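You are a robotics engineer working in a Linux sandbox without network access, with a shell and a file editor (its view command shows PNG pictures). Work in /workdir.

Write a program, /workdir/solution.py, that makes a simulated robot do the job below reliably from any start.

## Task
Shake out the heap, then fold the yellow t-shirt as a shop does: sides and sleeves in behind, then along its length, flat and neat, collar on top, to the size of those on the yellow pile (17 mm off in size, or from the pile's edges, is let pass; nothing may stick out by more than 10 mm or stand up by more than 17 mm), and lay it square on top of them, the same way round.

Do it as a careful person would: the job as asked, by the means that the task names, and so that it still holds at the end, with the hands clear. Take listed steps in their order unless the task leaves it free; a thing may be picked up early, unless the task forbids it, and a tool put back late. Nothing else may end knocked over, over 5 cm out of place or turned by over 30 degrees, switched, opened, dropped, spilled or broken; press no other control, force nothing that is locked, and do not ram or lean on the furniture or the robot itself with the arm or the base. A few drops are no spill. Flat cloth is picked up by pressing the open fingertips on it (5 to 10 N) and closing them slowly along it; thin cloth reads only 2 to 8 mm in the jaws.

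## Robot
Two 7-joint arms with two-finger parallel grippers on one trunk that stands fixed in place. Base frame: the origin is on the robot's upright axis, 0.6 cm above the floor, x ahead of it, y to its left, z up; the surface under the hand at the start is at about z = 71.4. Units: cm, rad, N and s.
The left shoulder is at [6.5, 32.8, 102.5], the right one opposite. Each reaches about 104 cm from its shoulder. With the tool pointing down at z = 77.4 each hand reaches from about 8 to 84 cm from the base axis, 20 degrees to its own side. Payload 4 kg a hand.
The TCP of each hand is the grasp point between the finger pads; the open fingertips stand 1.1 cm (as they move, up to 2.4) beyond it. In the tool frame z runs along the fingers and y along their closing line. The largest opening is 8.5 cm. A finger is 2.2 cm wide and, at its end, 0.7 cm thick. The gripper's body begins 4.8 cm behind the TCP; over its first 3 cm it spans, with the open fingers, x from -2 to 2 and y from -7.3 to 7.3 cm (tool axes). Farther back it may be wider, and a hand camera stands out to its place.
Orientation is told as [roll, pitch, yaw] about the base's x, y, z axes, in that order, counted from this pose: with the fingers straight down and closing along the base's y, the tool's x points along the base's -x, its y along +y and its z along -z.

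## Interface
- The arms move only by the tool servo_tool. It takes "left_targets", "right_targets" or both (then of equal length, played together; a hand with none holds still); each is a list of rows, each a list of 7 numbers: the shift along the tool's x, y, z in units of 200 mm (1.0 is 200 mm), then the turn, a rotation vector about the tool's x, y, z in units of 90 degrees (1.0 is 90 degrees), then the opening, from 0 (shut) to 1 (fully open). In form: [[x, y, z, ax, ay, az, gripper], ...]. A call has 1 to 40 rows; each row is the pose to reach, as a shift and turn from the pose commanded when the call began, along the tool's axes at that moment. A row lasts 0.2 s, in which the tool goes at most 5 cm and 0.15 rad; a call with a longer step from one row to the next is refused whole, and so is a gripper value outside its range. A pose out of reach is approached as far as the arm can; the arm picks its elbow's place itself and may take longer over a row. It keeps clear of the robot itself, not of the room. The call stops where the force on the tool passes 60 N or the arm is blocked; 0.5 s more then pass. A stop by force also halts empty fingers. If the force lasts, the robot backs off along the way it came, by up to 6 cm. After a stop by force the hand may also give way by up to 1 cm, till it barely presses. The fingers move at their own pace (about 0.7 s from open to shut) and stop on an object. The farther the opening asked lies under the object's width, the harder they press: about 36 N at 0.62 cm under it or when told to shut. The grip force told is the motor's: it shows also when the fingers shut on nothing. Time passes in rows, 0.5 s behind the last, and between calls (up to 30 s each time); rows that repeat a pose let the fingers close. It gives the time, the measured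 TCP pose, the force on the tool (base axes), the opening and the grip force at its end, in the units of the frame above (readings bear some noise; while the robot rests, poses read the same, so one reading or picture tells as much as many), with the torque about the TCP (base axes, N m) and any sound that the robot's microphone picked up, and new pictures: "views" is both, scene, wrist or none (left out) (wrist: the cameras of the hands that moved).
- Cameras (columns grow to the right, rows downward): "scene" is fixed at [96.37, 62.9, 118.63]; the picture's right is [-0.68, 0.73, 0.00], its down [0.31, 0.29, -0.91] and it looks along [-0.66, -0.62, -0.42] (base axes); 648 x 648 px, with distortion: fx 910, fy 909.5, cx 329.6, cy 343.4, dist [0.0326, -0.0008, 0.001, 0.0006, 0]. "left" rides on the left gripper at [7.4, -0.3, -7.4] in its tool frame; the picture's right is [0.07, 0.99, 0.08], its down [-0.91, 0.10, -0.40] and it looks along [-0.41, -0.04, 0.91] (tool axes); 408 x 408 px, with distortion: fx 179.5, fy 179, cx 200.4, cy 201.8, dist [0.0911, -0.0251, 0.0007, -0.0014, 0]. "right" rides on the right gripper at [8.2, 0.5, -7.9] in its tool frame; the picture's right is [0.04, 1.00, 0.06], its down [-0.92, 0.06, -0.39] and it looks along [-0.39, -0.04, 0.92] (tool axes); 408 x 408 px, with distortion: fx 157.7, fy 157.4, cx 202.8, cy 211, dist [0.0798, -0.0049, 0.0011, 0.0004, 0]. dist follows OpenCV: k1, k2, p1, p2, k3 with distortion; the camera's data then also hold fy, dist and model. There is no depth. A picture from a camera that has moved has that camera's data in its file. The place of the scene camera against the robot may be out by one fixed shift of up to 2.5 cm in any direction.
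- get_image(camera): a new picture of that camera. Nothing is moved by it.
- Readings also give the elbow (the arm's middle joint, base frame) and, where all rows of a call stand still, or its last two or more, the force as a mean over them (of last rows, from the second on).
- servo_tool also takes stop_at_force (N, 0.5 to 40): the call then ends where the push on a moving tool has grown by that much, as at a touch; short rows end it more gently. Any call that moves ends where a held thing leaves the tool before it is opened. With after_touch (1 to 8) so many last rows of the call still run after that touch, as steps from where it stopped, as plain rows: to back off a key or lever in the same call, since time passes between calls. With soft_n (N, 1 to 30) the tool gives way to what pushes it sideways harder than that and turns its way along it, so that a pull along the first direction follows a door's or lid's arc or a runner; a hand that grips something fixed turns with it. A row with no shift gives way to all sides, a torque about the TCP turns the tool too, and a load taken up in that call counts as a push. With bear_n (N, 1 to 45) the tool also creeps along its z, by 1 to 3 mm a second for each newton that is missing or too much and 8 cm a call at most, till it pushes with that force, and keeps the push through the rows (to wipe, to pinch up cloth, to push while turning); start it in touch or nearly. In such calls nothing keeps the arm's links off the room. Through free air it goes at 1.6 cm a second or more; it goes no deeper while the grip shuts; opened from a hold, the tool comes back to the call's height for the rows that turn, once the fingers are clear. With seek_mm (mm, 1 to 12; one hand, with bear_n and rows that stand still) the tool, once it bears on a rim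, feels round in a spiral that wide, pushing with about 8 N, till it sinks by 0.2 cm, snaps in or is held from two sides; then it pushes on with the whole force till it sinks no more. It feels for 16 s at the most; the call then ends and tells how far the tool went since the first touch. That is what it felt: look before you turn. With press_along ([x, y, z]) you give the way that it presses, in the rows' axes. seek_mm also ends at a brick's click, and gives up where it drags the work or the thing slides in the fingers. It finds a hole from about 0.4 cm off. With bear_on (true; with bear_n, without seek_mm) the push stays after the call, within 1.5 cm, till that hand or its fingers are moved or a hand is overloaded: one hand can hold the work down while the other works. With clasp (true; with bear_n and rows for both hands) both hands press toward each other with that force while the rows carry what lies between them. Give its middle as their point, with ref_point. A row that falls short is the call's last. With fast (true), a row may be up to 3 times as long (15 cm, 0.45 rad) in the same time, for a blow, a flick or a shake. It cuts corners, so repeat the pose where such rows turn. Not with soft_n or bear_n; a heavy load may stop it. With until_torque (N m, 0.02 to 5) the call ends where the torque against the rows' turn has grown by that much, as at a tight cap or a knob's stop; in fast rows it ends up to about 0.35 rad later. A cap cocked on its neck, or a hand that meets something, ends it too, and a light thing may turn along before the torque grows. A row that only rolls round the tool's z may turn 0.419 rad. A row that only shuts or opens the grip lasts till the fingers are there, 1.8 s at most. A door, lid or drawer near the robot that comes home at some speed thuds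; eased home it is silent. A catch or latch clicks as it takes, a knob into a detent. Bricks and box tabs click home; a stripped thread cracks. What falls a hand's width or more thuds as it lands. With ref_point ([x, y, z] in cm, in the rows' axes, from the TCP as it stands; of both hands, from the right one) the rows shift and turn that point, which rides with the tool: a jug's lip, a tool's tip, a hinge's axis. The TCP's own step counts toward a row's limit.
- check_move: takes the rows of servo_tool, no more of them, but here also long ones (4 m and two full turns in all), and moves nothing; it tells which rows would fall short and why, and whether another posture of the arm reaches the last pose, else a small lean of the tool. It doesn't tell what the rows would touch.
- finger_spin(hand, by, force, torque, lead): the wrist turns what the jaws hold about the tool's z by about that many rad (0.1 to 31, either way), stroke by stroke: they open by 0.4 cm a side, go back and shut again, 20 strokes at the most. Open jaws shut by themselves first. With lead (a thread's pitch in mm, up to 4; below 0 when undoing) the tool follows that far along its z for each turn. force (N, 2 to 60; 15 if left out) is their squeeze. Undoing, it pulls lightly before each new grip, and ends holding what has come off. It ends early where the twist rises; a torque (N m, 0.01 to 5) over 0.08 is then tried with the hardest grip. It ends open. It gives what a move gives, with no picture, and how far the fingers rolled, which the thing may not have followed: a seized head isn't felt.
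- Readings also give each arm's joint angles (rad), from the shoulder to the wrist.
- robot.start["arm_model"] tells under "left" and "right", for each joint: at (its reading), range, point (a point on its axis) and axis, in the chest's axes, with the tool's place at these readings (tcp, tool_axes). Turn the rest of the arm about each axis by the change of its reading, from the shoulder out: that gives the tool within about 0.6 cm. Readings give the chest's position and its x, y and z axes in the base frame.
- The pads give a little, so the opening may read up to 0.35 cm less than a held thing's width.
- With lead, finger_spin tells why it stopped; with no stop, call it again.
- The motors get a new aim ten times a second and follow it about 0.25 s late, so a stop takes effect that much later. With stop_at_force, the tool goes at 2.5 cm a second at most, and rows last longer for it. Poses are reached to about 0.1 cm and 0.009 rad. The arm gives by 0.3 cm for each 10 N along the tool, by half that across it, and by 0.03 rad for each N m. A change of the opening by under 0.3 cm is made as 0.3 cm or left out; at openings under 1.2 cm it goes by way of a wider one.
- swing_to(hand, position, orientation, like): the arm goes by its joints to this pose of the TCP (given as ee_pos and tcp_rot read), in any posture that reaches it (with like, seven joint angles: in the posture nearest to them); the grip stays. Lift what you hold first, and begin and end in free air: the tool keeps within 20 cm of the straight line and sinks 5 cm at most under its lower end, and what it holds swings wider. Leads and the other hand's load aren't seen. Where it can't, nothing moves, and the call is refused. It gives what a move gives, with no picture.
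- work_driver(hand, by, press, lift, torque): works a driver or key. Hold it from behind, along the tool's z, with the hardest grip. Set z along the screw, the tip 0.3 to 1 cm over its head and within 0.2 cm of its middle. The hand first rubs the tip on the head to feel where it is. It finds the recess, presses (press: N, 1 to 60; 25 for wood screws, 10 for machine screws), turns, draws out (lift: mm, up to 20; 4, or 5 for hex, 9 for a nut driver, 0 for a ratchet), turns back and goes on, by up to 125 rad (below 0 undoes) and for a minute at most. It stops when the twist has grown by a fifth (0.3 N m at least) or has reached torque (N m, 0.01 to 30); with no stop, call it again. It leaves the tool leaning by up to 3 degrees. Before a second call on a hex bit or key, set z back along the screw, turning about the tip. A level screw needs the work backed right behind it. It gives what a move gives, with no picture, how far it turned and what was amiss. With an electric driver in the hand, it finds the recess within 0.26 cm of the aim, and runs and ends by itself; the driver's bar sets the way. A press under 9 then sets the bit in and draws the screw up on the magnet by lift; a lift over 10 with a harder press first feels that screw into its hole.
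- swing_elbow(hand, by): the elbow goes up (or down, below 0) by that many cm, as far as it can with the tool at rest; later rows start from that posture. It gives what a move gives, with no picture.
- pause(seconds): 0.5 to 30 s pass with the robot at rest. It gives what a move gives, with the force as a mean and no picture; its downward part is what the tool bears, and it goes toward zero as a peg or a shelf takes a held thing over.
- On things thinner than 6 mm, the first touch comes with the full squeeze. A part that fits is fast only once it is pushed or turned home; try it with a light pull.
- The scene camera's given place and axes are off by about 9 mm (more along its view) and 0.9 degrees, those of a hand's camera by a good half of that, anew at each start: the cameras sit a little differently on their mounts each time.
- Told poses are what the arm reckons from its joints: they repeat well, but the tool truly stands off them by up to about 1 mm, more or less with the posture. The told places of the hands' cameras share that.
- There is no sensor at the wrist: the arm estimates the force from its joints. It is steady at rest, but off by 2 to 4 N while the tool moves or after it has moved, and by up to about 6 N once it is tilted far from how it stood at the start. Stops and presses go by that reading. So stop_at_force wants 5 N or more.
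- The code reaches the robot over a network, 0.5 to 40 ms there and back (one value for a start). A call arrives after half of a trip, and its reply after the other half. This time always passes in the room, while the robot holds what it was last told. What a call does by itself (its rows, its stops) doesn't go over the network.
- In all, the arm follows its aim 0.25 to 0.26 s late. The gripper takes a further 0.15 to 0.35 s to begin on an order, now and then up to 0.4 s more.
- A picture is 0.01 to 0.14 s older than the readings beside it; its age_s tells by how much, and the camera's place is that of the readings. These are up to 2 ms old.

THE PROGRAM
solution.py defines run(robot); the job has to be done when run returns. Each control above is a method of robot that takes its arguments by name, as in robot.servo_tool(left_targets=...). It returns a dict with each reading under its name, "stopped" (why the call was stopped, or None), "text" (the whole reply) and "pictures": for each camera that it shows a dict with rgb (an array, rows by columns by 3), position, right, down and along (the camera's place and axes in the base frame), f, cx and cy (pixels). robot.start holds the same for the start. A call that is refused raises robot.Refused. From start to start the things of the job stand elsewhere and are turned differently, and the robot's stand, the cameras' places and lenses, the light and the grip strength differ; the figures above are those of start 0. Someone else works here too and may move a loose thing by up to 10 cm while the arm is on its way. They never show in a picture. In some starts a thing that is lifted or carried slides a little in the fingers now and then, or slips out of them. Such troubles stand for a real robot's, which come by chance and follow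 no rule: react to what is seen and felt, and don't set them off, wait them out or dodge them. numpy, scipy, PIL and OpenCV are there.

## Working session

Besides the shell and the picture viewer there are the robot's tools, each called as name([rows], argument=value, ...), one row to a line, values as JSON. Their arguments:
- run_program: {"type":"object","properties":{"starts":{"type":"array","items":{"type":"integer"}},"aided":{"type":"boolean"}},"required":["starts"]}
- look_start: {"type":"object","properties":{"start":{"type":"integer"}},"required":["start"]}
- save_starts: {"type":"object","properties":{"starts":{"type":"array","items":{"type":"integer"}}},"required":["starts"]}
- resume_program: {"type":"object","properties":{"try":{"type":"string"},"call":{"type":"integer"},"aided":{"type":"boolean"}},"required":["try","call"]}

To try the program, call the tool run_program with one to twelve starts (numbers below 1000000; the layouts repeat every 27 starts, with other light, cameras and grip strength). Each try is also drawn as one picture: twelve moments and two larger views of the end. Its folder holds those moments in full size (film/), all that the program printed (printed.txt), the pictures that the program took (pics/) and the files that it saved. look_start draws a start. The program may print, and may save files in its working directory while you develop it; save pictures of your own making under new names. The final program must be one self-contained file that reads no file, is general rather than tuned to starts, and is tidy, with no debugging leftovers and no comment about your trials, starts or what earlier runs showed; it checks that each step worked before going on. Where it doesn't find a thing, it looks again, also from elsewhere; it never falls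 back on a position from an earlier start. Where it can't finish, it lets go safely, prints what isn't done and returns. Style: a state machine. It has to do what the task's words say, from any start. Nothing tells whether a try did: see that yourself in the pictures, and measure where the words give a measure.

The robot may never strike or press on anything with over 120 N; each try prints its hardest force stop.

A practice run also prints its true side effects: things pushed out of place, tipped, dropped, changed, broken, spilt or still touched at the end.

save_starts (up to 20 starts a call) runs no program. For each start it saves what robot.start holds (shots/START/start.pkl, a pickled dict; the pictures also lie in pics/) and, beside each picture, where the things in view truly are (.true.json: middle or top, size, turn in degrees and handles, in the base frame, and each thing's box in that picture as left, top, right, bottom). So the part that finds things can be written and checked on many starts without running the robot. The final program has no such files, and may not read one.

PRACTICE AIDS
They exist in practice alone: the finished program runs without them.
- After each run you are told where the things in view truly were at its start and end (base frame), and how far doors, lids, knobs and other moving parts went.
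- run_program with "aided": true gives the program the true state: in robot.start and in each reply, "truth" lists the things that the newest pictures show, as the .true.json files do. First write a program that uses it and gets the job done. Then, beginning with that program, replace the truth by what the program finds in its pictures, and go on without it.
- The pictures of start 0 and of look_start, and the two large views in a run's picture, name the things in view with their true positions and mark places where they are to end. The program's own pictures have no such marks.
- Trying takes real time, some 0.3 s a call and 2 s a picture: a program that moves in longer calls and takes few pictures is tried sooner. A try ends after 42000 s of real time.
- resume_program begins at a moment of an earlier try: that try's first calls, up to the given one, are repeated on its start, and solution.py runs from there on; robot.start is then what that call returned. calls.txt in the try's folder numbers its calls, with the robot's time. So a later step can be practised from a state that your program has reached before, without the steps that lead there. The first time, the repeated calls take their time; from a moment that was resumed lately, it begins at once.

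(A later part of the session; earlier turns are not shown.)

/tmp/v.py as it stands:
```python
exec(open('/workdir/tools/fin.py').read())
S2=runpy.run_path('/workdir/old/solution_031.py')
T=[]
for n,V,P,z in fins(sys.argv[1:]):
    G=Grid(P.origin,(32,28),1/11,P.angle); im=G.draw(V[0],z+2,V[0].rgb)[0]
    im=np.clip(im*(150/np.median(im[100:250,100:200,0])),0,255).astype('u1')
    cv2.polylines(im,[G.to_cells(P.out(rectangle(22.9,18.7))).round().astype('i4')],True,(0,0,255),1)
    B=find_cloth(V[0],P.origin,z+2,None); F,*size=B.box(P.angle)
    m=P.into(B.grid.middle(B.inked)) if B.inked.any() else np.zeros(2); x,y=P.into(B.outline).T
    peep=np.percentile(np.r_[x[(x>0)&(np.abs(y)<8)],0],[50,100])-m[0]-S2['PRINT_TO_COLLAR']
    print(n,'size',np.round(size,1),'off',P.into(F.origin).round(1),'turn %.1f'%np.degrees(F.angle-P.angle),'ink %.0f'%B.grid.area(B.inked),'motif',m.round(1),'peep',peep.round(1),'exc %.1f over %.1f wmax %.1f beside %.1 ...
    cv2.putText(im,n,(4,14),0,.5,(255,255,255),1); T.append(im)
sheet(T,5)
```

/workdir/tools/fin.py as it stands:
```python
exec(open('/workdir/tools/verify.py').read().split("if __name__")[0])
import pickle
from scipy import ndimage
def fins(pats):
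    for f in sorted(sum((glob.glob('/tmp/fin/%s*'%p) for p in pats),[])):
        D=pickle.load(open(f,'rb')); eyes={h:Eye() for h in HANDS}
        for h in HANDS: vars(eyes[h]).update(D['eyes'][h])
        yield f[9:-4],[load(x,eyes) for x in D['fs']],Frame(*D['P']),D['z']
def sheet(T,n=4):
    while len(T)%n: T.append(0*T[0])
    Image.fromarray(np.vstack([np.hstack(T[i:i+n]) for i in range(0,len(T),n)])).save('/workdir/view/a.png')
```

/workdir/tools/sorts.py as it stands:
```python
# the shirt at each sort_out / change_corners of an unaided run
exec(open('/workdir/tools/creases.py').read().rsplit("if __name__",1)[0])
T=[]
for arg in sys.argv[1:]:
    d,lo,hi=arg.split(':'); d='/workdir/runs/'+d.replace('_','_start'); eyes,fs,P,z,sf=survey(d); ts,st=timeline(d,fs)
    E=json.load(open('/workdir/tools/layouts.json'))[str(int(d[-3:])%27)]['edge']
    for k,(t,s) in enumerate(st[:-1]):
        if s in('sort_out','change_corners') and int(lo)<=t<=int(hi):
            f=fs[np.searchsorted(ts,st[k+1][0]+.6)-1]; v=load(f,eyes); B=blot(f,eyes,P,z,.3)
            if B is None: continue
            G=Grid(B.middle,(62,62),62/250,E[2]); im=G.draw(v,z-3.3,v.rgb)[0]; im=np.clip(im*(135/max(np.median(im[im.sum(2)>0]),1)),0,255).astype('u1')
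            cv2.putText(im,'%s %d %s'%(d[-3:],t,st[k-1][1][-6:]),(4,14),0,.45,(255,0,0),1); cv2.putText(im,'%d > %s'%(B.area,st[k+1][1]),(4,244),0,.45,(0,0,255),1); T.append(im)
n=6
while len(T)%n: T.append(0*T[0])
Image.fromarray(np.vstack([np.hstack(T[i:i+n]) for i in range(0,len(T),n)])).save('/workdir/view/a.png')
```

View /workdir/view/a.png

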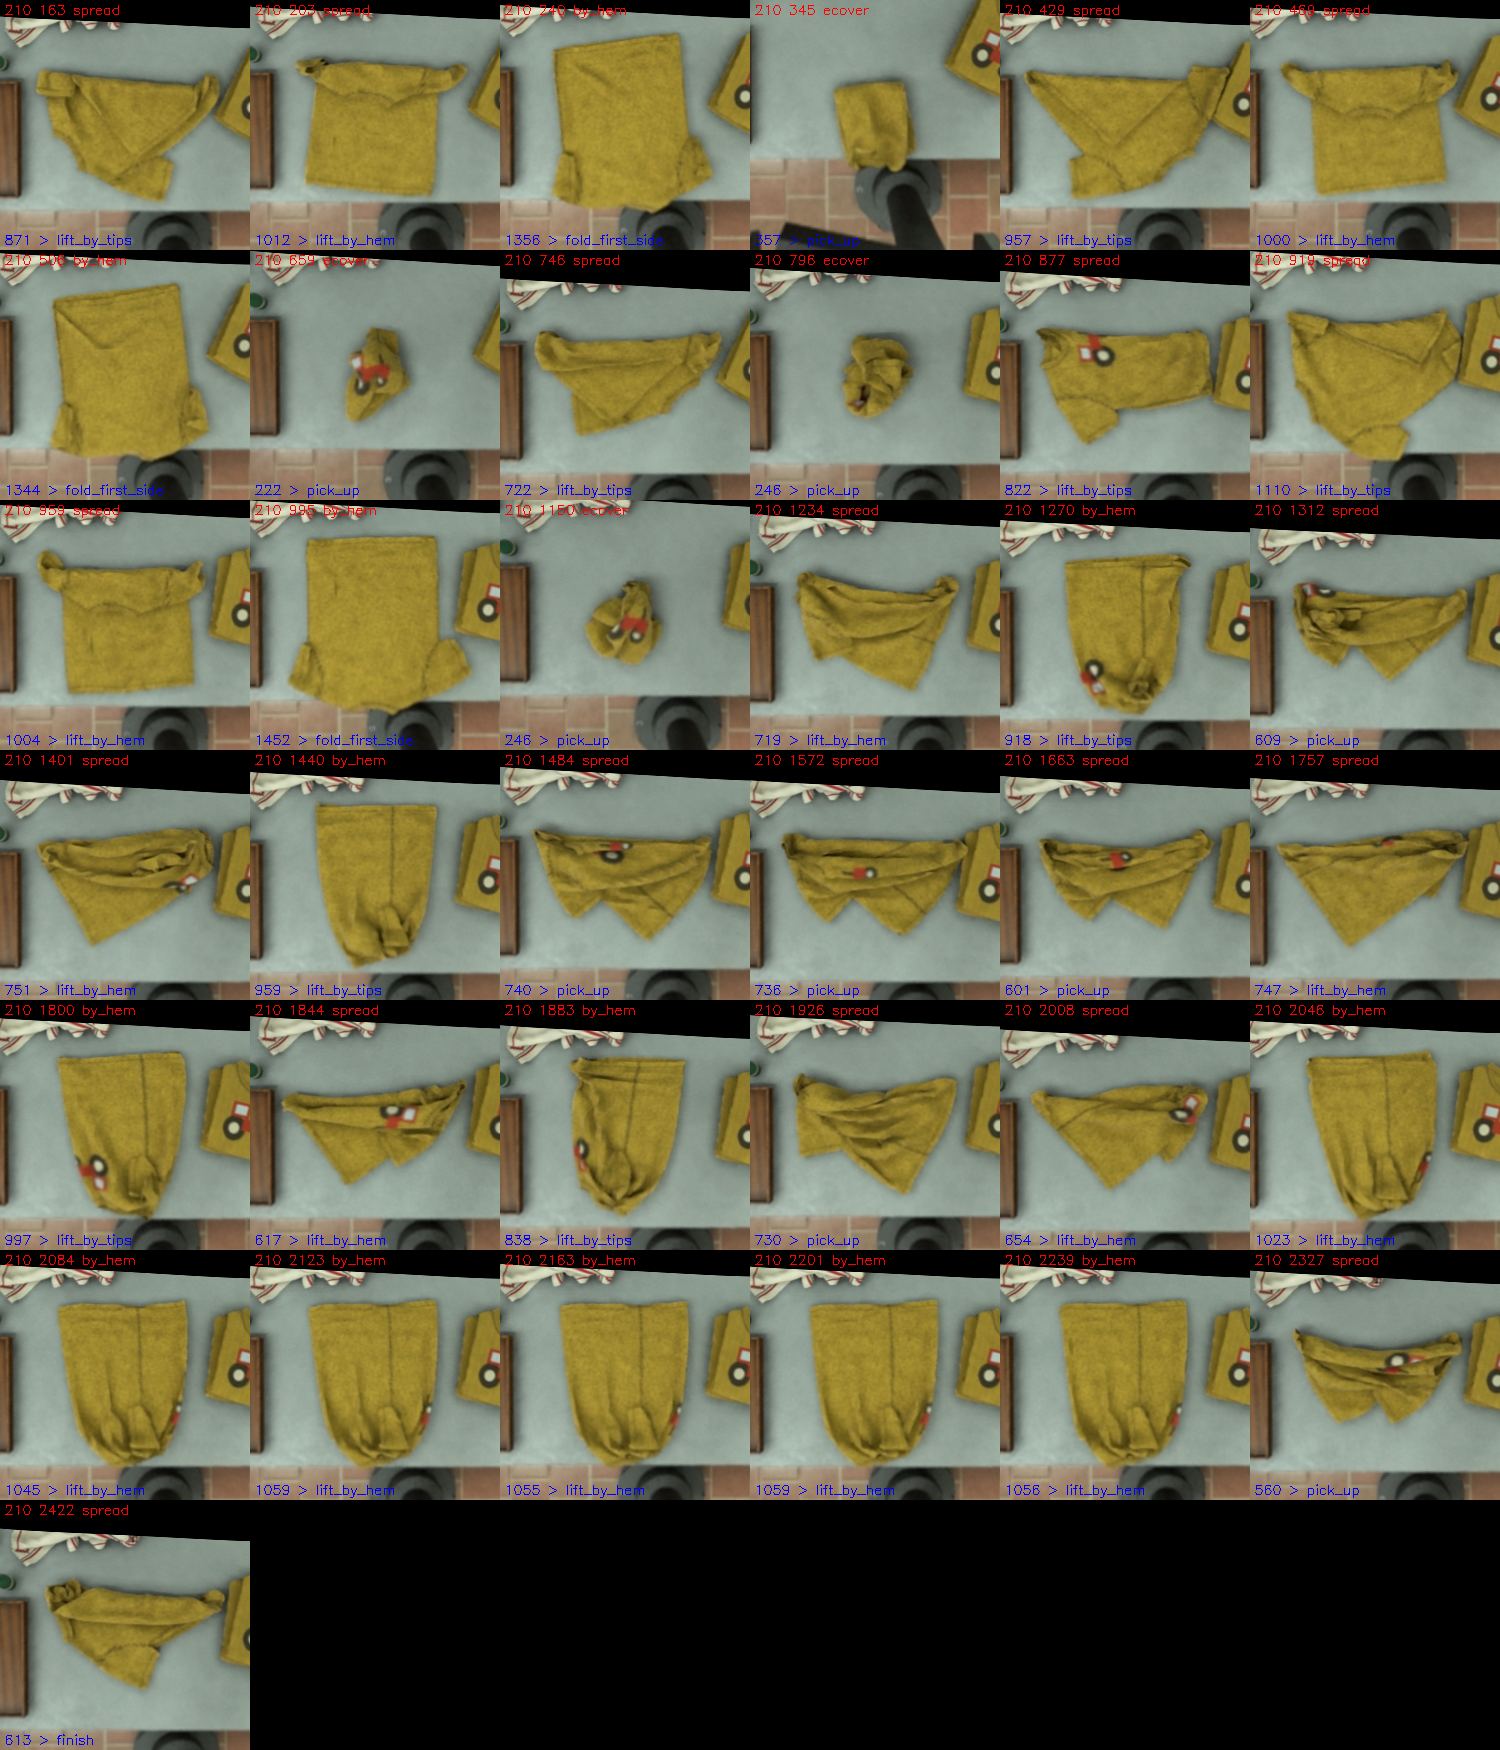

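```bash
cd /workdir && python3 tools/sorts.py 031_191:100:2400
```

```text
(no output)
```

View /workdir/view/a.png

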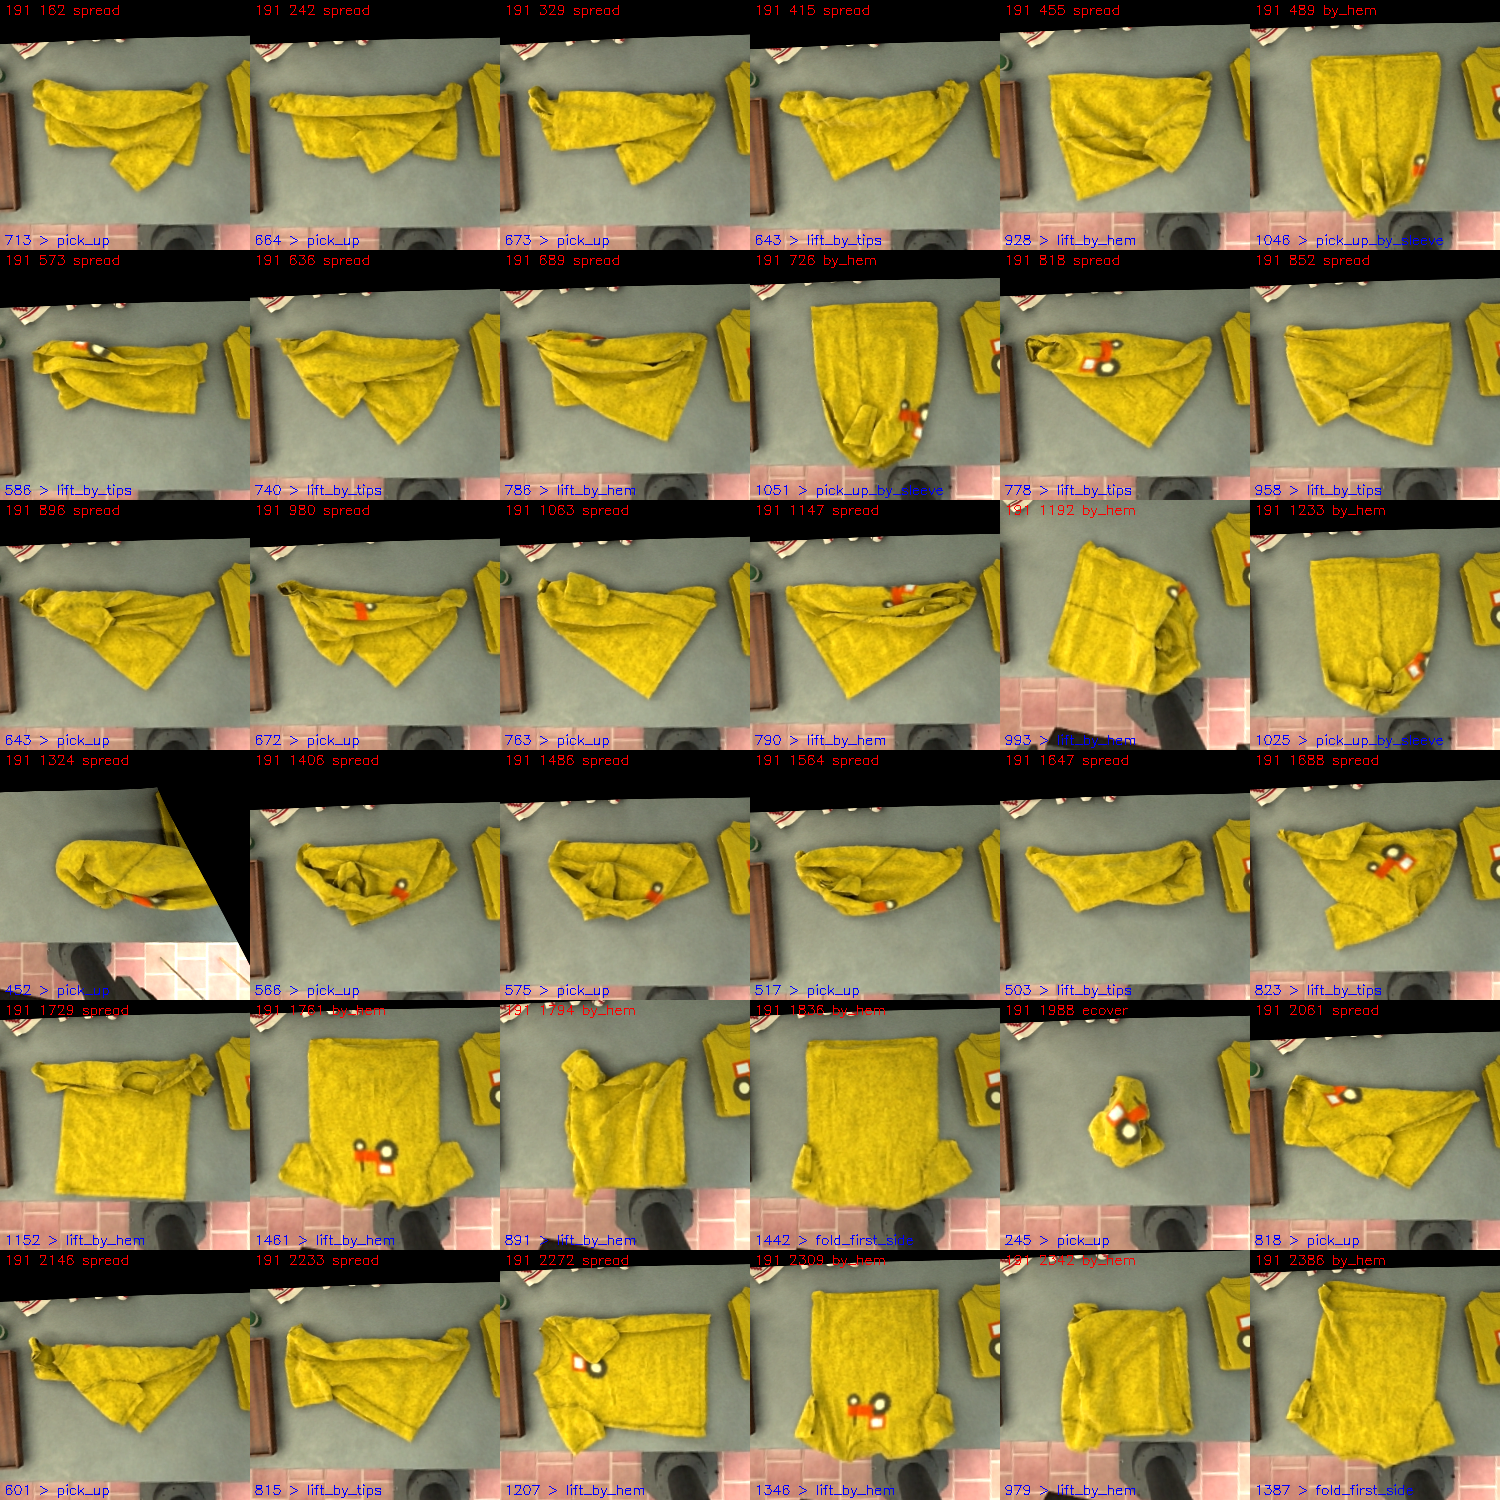

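```bash
cd /workdir && python3 tools/sorts.py 031_194:100:2500
```

```text
(no output)
```

View /workdir/view/a.png

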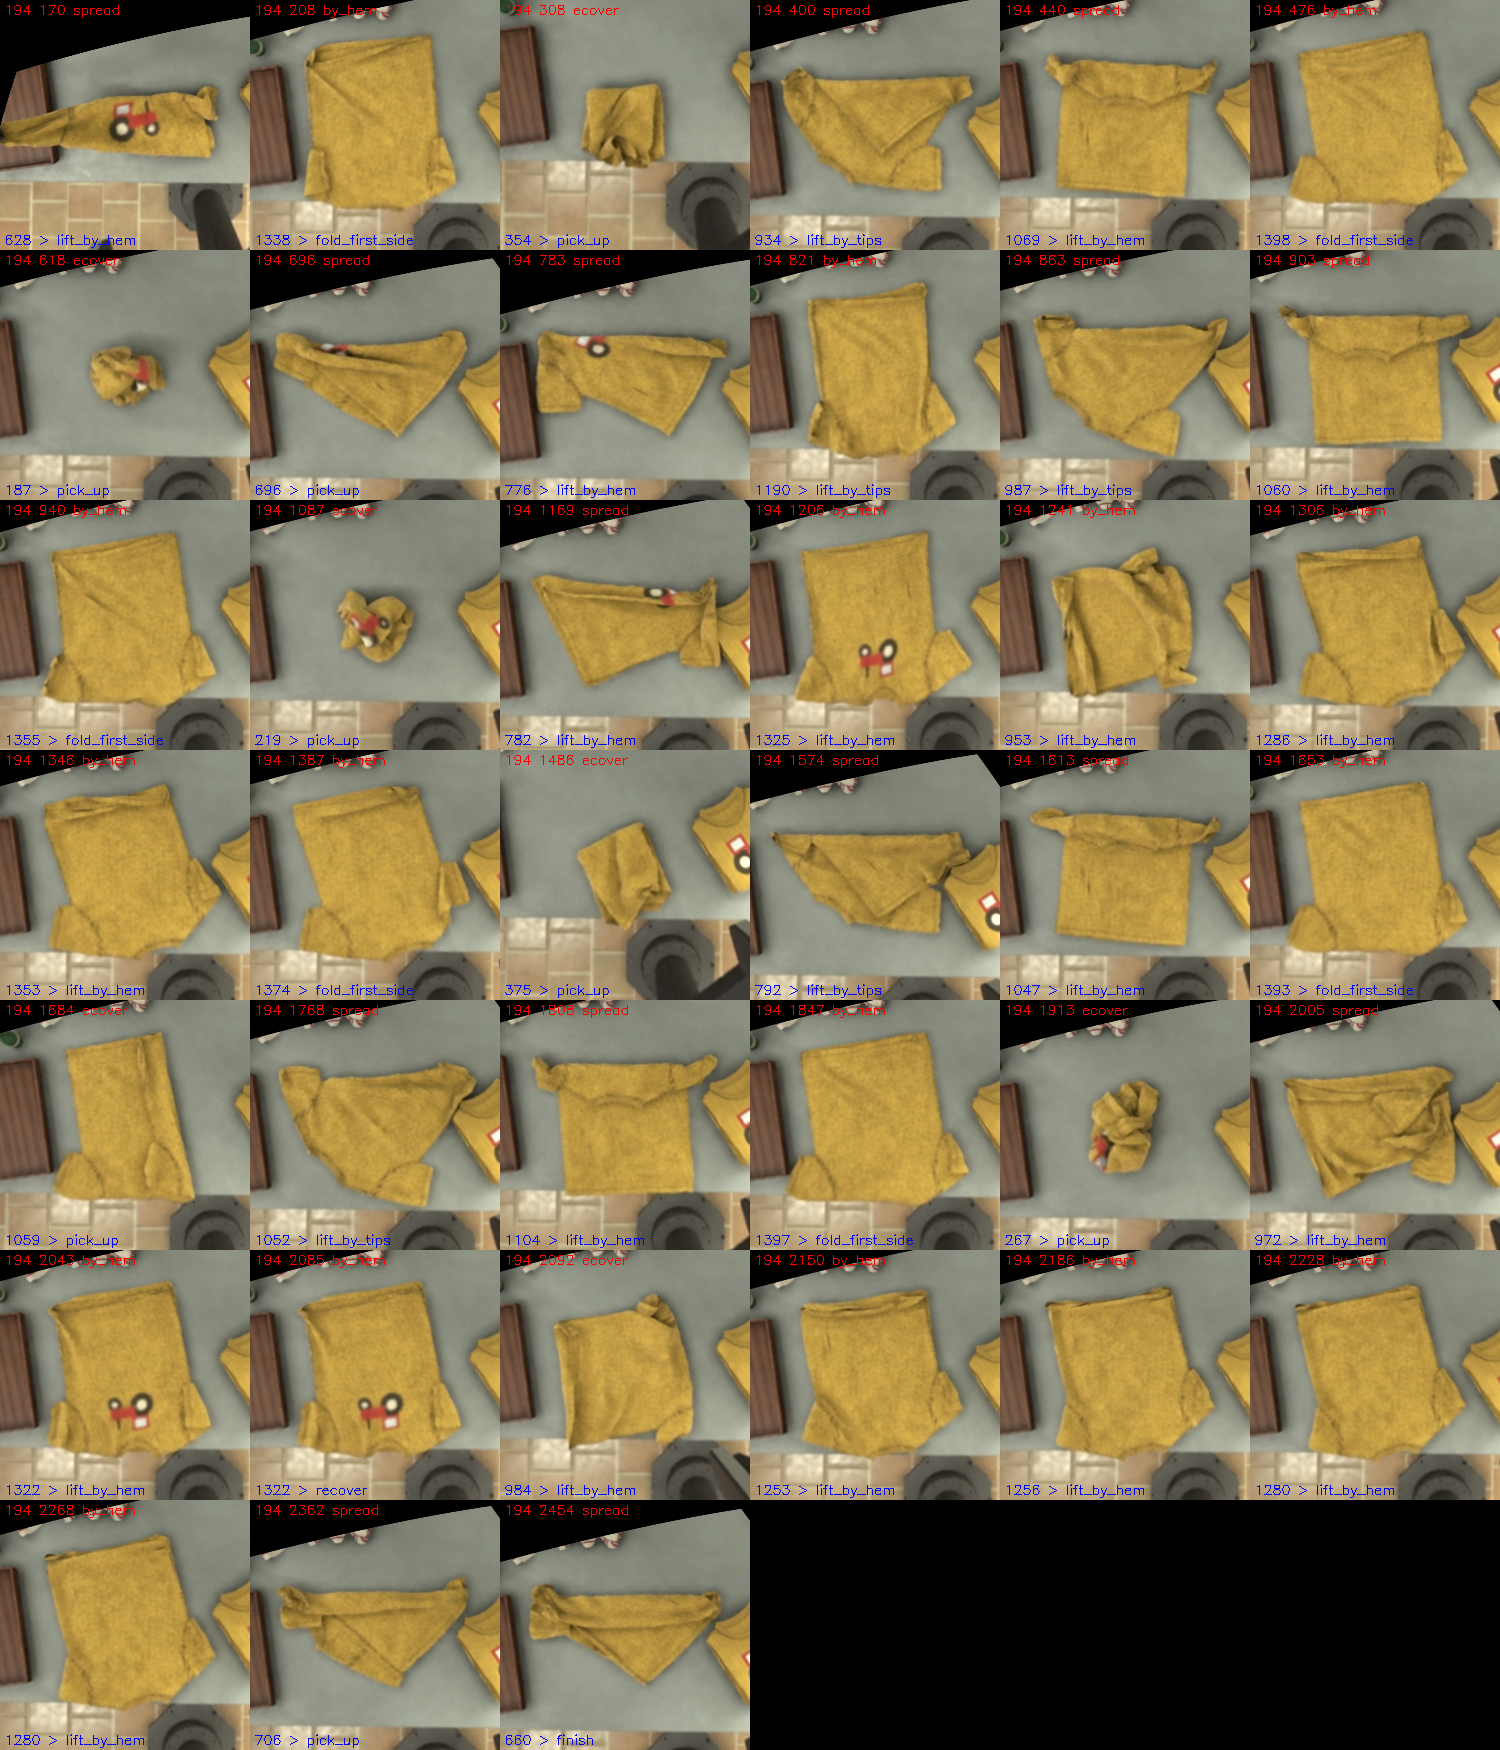

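```bash
cd /workdir && (ls -d runs/029_start* runs/030_start* runs/031_start* | OMP_NUM_THREADS=1 xargs -P 4 -n 3 python3 tools/creases.py 2>&1 | sort -n > /tmp/cr.txt); cat /tmp/cr.txt; python3 /tmp/v.py 16 17 180 181 182 183 184 185 186 187 189 196 | cut -c1-170
```

```text
162 248 cuff [32.2 24.5] got [-0.1  1.1] moved [-0.4  0.7] | cuff [ 32.1 -24.8] width [-0.5  0.2] first [ 0.3 -0.6] wmax 17.9
163 230 cuff [32.1 24.1] got [-0.3 -0.5] moved [-0.5  1.7] | cuff [ 30.6 -23.5] width [0.8 1.1] first [ 0.8 -0.7] wmax 19.2
164 246 cuff [36.8 19. ] got [ 0.6 -1.1] moved [-0.2  0.6] | cuff [ 32.3 -24.2] width [-0.4  0.4] first [-0.9  0.8] wmax 18.9
165 334 cuff [35.7 21. ] got [0.3 1. ] moved [-0.4  0.1] | cuff [ 35.6 -20.6] width [1.3 0.8] first [ 0.  -0.3] wmax 18.5
166 334 cuff [34.2 23.1] got [0.2 0.9] moved [ 0.2 -0.5] | cuff [ 34.8 -23. ] width [0.6 1. ] first [ 0.  -0.4] wmax 18.9
166 713 cuff [33.9 23.9] got [-0.2  1.7] moved [-0.5 -0.3] | cuff [ 34.2 -23.2] width [0.5 0.6] first [-0.1 -0.3] wmax 18.5
167 269 cuff [35.5 21. ] got [ 0.8 -0.5] moved [-0.5  0.5] | cuff [ 32.  -23.4] width [-1.8  1.8] first [ 1.8 -0.5] wmax 19.0
168 1132 cuff [32.3 23.8] got [-0.9  1.2] moved [0.6 0.5] | cuff [ 32.6 -24.2] width [0.3 0.7] first [-0.3  0.3] wmax 18.7
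168 191 cuff [32.5 24. ] got [0.1 1.5] moved [0.2 0.5]
168 736 cuff [32.7 25.2] got [0.3 1.7] moved [-0.1  0.1]
169 313 cuff [35.  21.5] got [0.3 0.8] moved [-0.2 -0.6] | cuff [ 35.  -21.8] width [0.3 0.1] first [-0.8  1.7] wmax 18.2
170 202 cuff [32.4 24.3] got [-0.3  1.3] moved [-0.5 -0.6] | cuff [ 33.5 -24.4] width [0.4 0.5] first [ 0.3 -0.1] wmax 18.6
170 528 cuff [34.5 22.6] got [-0.2  1.1] moved [-0.6 -0.5] | cuff [ 35.8 -19.9] width [0.6 0.1] first [-0.1  1. ] wmax 18.4
171 199 cuff [36.1 19.6] got [-0.4 -0.6] moved [-2.2  1.5] | cuff [ 33.  -24.1] width [0.2 1.5] first [0.2 0.8] wmax 19.8
172 251 cuff [32.7 24.9] got [-0.9  0.9] moved [-0.2  0.8] | cuff [ 32.8 -24.3] width [0.6 0.8] first [-0.3 -0.5] wmax 18.5
173 491 cuff [35.7 20.8] got [-0.4  0.8] moved [-1.   0.5] | cuff [ 33.8 -20.4] width [1.1 1.4] first [-0.1  1.9] wmax 19.1
174 1344 cuff [34.3 21.9] got [-0.   0.2] moved [0.5 0.6] | cuff [ 33.3 -23.6] width [-0.1 -0.3] first [ 0.3 -0.5] wmax 17.7
174 291 cuff [35.5 19.2] got [-0.5  0.8] moved [1.  0.2] | cuff [ 36.  -18.8] width [ 0.3 -1.4] first [-0.4  1.4] wmax 16.7
174 644 cuff [35.4 21.1] got [ 0.2 -0.3] moved [0.2 0.5] | cuff [ 36.7 -20.2] width [ 0.3 -1. ] first [-0.1 -0.1] wmax 17.4
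174 957 cuff [32.9 22.1] got [-0.4 -0.3] moved [0.5 0.7] | cuff [ 35.2 -18.1] width [ 1.1 -0.3] first [-0.5  1.6] wmax 17.9
175 416 cuff [33.4 24.4] got [0.7 0.3] moved [-0.4  0.1] | cuff [ 32.9 -23.7] width [-0.   0.1] first [-0.2  0.3] wmax 17.9
176 614 cuff [34.7 20.9] got [ 0.2 -0.4] moved [-0.5  0.4] | cuff [ 36.6 -19.2] width [ 1.8 -0.9] first [-0.3 -0.1] wmax 17.8
177 377 cuff [32.7 23.9] got [-0.9  0.1] moved [0.1 0.4] | cuff [ 36.6 -18.8] width [1.5 0.4] first [ 0.  -0.3] wmax 18.2
178 290 cuff [34.9 21.4] got [-1.2 -0.1] moved [-0.3  0.3] | cuff [ 33.  -23.7] width [ 1.2 -0.2] first [-0.  -0.1] wmax 18.4
179 244 cuff [32.5 24.9] got [-1.3 -0.2] moved [0.5 0.1] | cuff [ 31.7 -23.9] width [0.5 0.6] first [ 1.6 -1. ] wmax 18.5
180 395 cuff [34.6 21.2] got [-1.  -0.8] moved [0.7 0.5] | cuff [ 36.2 -18.9] width [-0.2 -0.5] first [ 0.1 -0.5] wmax 17.8
181 478 cuff [31.8 23.9] got [-0.8 -0.1] moved [-0.2  0.9] | cuff [ 31.7 -25.1] width [ 0.7 -0.1] first [0.5 0.2] wmax 18.0
182 614 cuff [34.5 23.8] got [ 0.4 -0.6] moved [ 0.  -0.5] | cuff [ 33.4 -23.7] width [ 0.5 -0.8] first [-0.5  0.7] wmax 17.4
183 199 cuff [33.2 24.6] got [0.  0.3] moved [0.1 0.6] | cuff [ 32.8 -24.4] width [0.1 0.1] first [-0.3 -0.1] wmax 18.1
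184 321 cuff [31.2 24.8] got [-0.1 -0.7] moved [0.3 0.5] | cuff [ 36.1 -21.2] width [0.5 0.8] first [-0.4 -0.5] wmax 18.4
185 535 cuff [32.3 24.3] got [-0.3  0.3] moved [-0.4  0.7] | cuff [ 36.3 -20.4] width [0.5 0.1] first [-0.6 -0.1] wmax 18.2
186 239 cuff [35.9 20.3] got [-0.1  0.3] moved [-0.8  0.3] | cuff [ 35.2 -22.7] width [0.3 0.5] first [ 0.  -0.3] wmax 18.4
187 275 cuff [35.8 20.8] got [0.1 0.9] moved [-0.9  0.5] | cuff [ 34.8 -21.5] width [ 0.9 -0.5] first [0.5 1.4] wmax 17.3
188 1262 cuff [35.3 20.9] got [0.1 0.4] moved [-0.4  0.6] | cuff [ 34.3 -22.1] width [0.5 0.2] first [-0.4  0.9] wmax 18.6
188 469 cuff [34.7 20. ] got [-0.4  1. ] moved [-0.5 -0.1] | cuff [ 35.6 -21.5] width [0.5 0.8] first [-0.4  1.2] wmax 19.1
188 797 cuff [36.3 19.4] got [-1.1  0.6] moved [0.6 0.3] | cuff [ 36.4 -19.8] width [0.8 1.3] first [-0.3  0.3] wmax 19.1
189 417 cuff [34.5 21.7] got [-0.1  0. ] moved [-0.8  0.9] | cuff [ 34.9 -22.1] width [-0.3  0.1] first [ 0.1 -0.4] wmax 18.3
191 1840 cuff [33.2 24. ] got [0.1 0.3] moved [-0.3  0.3] | cuff [ 35.5 -20.1] width [ 0.9 -0. ] first [-0.6  1. ] wmax 18.0
191 2391 cuff [34.2 21.3] got [-0.3 -1. ] moved [-0.2  0.1] | cuff [ 35.5 -20.1] width [-0.9 -1.3] first [-0.8  1.6] wmax 17.1
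194 1392 cuff [32.8 19.6] got [-0.4  2.1] moved [0.2 0.3] | cuff [ 33.2 -24.4] width [-0.4  0.3] first [-0.1  0.2] wmax 18.1
194 1658 cuff [37.  20.5] got [0.5 0.2] moved [-0.5  0.6]
194 1852 cuff [36.9 20.9] got [-0.5 -0.6] moved [-0.5  0.6] | cuff [ 33.2 -24.5] width [ -2.7 -10.6] first [ 1.4 -4.6] wmax 15.8
194 213 cuff [35.9 18.9] got [-0.7 -0.9] moved [0.5 0.1] | cuff [ 36.1 -18.5] width [-2.2  1.9] first [0.3 0.2] wmax 19.4
194 481 cuff [36.8 19.9] got [ 0.1 -0.4] moved [-0.4  0.5] | cuff [ 33.8 -24.2] width [-1.   0.7] first [-0.3  0.6] wmax 19.4
194 945 cuff [36.6 20.4] got [ 0.4 -1.4] moved [0.  0.5] | cuff [ 34.5 -23. ] width [-1.5  2.6] first [-0.9  0.8] wmax 20.6
196 374 cuff [33.4 24.2] got [-0.5  0. ] moved [-0.   0.5] | cuff [ 35.7 -21.4] width [0.9 1.1] first [-0.  -0.4] wmax 18.9
201 312 cuff [33.3 24. ] got [-0.4 -0.3] moved [0.7 0.8] | cuff [ 36.3 -20. ] width [ 0.8 -0.4] first [ 0.3 -0.3] wmax 18.3
204 422 cuff [33.  24.3] got [-1.2 -0.3] moved [0.4 0.6] | cuff [ 32.8 -24.6] width [0.4 0.7] first [1.  0.1] wmax 18.7
207 1152 cuff [32.8 24.5] got [-0.5  0.8] moved [ 0.  -0.1] | cuff [ 33.  -24.8] width [-0.2  0.4] first [-0.9  0.7] wmax 18.6
207 1499 cuff [35.3 22.3] got [0.3 0.2] moved [-0.4  0.2] | cuff [ 36.3 -20.6] width [0.9 0.4] first [-0.2 -0.2] wmax 18.2
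207 241 cuff [35.8 20.8] got [ 0.  -0.6] moved [-0.1  0. ] | cuff [ 33.3 -24.2] width [0.6 0.7] first [-0.8  1.8] wmax 19.5
207 559 cuff [32.4 25.2] got [-0.6 -0.9] moved [0.3 0.1] | cuff [ 34.1 -24.7] width [-0.3  1.2] first [-0.  -0.1] wmax 19.5
207 832 cuff [34.2 21.6] got [-0.2 -1.4] moved [0.  0.7] | cuff [ 33.2 -24.2] width [-0.4  0.5] first [-0.5  0.7] wmax 20.1
209 1160 cuff [34.7 21.3] got [-0.6 -0.7] moved [0.4 0.6] | cuff [ 36.2 -20.8] width [1.1 0.3] first [-0.4  1.7] wmax 18.4
209 1476 cuff [32.7 24.4] got [-0.8  0.5] moved [0.2 0. ] | cuff [ 36.3 -19.5] width [1.3 0.1] first [-0.5  1.6] wmax 18.4
209 240 cuff [35.  20.7] got [-0.9  0.6] moved [0.1 0.1] | cuff [ 35.1 -20.7] width [-0.1  0.7] first [-0.6  1.1] wmax 18.6
209 664 cuff [35.2 20.8] got [-0.5 -1.1] moved [0.  0.5] | cuff [ 35.4 -20.6] width [0.2 0.8] first [-0.5  1.1] wmax 18.5
210 1000 cuff [33.2 24.1] got [-0.2  0.1] moved [0.1 0.4] | cuff [ 35.1 -20.8] width [ 0.3 -0.3] first [-0.4  0. ] wmax 18.2
210 245 cuff [35.9 20.4] got [-0.1 -0. ] moved [0.3 0.9] | cuff [ 35.4 -19.7] width [-0.7 -0.2] first [-0.7  1.3] wmax 17.6
210 511 cuff [36.6 18.9] got [ 0.  -0.3] moved [0.1 0.4] | cuff [ 36.  -20.4] width [-0.5  0.9] first [-0.2 -0. ] wmax 19.2
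162_0370 size [22.3 17.9] off [-0.3  0.2] turn 1.8 ink 59 motif [-2.9  1.9] peep [-0.3 -0.3] exc 0.3 over 0.1 wmax 18.5 beside 0.0/0.0
163_0343 size [23.2 19. ] off [-0.   0.3] turn 0.7 ink 64 motif [-2.4  0.7] peep [-0.5 -0.1] exc 0.7 over 1.2 wmax 20.4 beside 2.5/0.0
164_0364 size [22.8 18.3] off [-0.   0.6] turn 3.0 ink 54 motif [-2.7  1. ] peep [-0.2  0.1] exc 0.5 over 1.1 wmax 19.3 beside 0.0/0.0
165_0457 size [23.3 18.4] off [0.4 0.1] turn -1.3 ink 65 motif [-1.5  0.3] peep [-0.9 -0.7] exc 0.6 over 0.5 wmax 19.6 beside 0.0/0.0
166_0442 size [23.3 18.6] off [0.1 0.3] turn -1.1 ink 58 motif [-1.7  0.8] peep [-0.9 -0.7] exc 0.8 over 0.8 wmax 20.1 beside 0.0/0.0
166_0821 size [23.6 18. ] off [-0.2  0.5] turn 1.3 ink 55 motif [-2.5  1.4] peep [-0.4  0.1] exc 0.5 over 0.8 wmax 19.0 beside 0.0/0.0
167_0386 size [23.2 18.1] off [-0.4  0.3] turn 3.8 ink 59 motif [-5.7  0.1] peep [2.6 2.6] exc 0.7 over 0.9 wmax 19.4 beside 0.0/0.0
168_1247 size [23.7 18.1] off [-0.3  0.3] turn 0.2 ink 54 motif [-3.  2.] peep [0.1 0.4] exc 0.4 over 0.7 wmax 18.8 beside 0.0/0.0
169_0431 size [23.3 18.3] off [-0.   0.3] turn -0.0 ink 59 motif [-2.9  0.9] peep [0.  0.4] exc 0.6 over 0.7 wmax 19.6 beside 0.0/0.0
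170_0309 size [23.  18.5] off [-0.1 -0.5] turn -2.6 ink 63 motif [-2.9  0.4] peep [-0.1  0. ] exc 0.7 over 1.4 wmax 19.9 beside 0.0/0.0
170_0651 size [23.3 17.9] off [-0.2 -0.1] turn -0.5 ink 63 motif [-1.9  0.7] peep [-0.9 -0.8] exc 0.5 over 0.4 wmax 18.9 beside 0.0/0.0
171_0306 size [23.3 18.9] off [ 0.3 -0.2] turn -1.1 ink 64 motif [-2.5  0.2] peep [-0.2  0.2] exc 0.5 over 0.8 wmax 19.7 beside 0.0/0.0
172_0369 size [22.9 18.6] off [-0.1 -0. ] turn -1.2 ink 63 motif [-2.5  0.9] peep [-0.3 -0.3] exc 0.2 over 0.3 wmax 19.2 beside 0.0/0.0
173_0600 size [23.  19.2] off [ 0.2 -0.1] turn -0.7 ink 59 motif [-2.4  0.1] peep [-0.4 -0.1] exc 0.4 over 0.8 wmax 20.0 beside 0.0/0.0
174_0407 size [22.8 17.8] off [-0.2 -0.3] turn -0.9 ink 68 motif [-2.4  1.4] peep [-0.7 -0.5] exc 0.6 over 0.2 wmax 18.7 beside 0.0/0.0
174_0758 size [22.7 17.1] off [-0.1 -0.2] turn -3.4 ink 67 motif [-1.3  0.6] peep [-1.6 -1.5] exc 0.6 over 0.4 wmax 18.3 beside 0.2/0.0
174_1070 size [22.7 19. ] off [-0.2 -0.4] turn -3.4 ink 69 motif [-2.6  1.5] peep [-0.8 -0.6] exc 0.6 over 1.4 wmax 20.2 beside 0.8/0.0
174_1476 size [22.4 18.3] off [ 0.1 -0.1] turn 1.2 ink 67 motif [-2.2  0.7] peep [-0.7 -0.5] exc 0.6 over 0.5 wmax 19.5 beside 0.7/0.0
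175_0522 size [23.1 18.1] off [0.1 0. ] turn -0.6 ink 60 motif [-2.4  1.2] peep [-0.2 -0.1] exc 0.5 over 0.2 wmax 19.2 beside 0.0/0.0
176_0728 size [23.4 17.5] off [ 0.2 -0. ] turn -0.6 ink 60 motif [-1.2  0.2] peep [-1.3 -1.1] exc 0.5 over 0.4 wmax 18.4 beside 0.0/0.0
177_0504 size [23.1 19. ] off [0.4 0. ] turn -1.3 ink 63 motif [-2.4  0.8] peep [-0.1  0.1] exc 0.3 over 0.5 wmax 19.5 beside 0.0/0.0
178_0410 size [23.1 18.4] off [0.4 0.1] turn 2.9 ink 62 motif [-2.5 -0. ] peep [0.1 0.6] exc 0.6 over 0.8 wmax 19.5 beside 0.0/0.0
179_0357 size [23.4 18.6] off [0.4 0.1] turn 1.5 ink 67 motif [-2.6 -0. ] peep [0.1 0.7] exc 0.6 over 0.8 wmax 19.6 beside 0.0/0.0
180_0500 size [22.6 18. ] off [-0.4  0.2] turn 2.5 ink 54 motif [-2.7  0.1] peep [-0.6 -0.6] exc 0.7 over 0.7 wmax 19.3 beside 1.8/1.8
181_0585 size [22.9 18.6] off [-0.6 -0.6] turn -3.4 ink 61 motif [-3.3  0.1] peep [0.1 0.3] exc 0.5 over 1.3 wmax 19.6 beside 0.0/0.0
182_0728 size [22.6 17.4] off [-0.7  0.3] turn -1.4 ink 65 motif [-3.8  1.3] peep [-0.1  0.5] exc 0.3 over 0.4 wmax 18.0 beside 0.0/0.0
183_0308 size [22.4 18.3] off [-0.  -0.1] turn -2.2 ink 63 motif [-2.7  1. ] peep [-0.4 -0.1] exc 0.6 over 0.6 wmax 19.4 beside 0.0/0.0
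184_0443 size [23.6 18.3] off [ 0.  -0.3] turn -0.7 ink 54 motif [-2.6 -0. ] peep [0.  0.4] exc 0.5 over 0.6 wmax 19.2 beside 0.0/0.0
185_0644 size [22.8 18. ] off [-0.7 -0.4] turn -3.3 ink 53 motif [-3.6  0.5] peep [0.3 0.3] exc 0.6 over 0.8 wmax 18.9 beside 0.0/0.0
186_0354 size [22.6 18.2] off [-0.2  0.1] turn 1.3 ink 65 motif [-2.7  0.4] peep [-0.4 -0.4] exc 0.5 over 0.6 wmax 19.3 beside 0.0/0.0
187_0387 size [23.4 17.5] off [0.1 0.2] turn 1.6 ink 68 motif [-1.6  1.5] peep [-0.8 -0.7] exc 0.5 over 0.3 wmax 18.4 beside 0.0/0.0
189_0530 size [22.3 17.6] off [-0.4 -0.1] turn -0.9 ink 58 motif [-2.6  0.2] peep [-0.7 -0.8] exc 0.5 over 0.0 wmax 18.4 beside 0.0/0.0
196_0488 size [23.1 18.7] off [0.1 0.1] turn 0.4 ink 60 motif [-2.7 -0.1] peep [0.1 0.3] exc 0.4 over 0.4 wmax 19.4 beside 0.0/0.0
```

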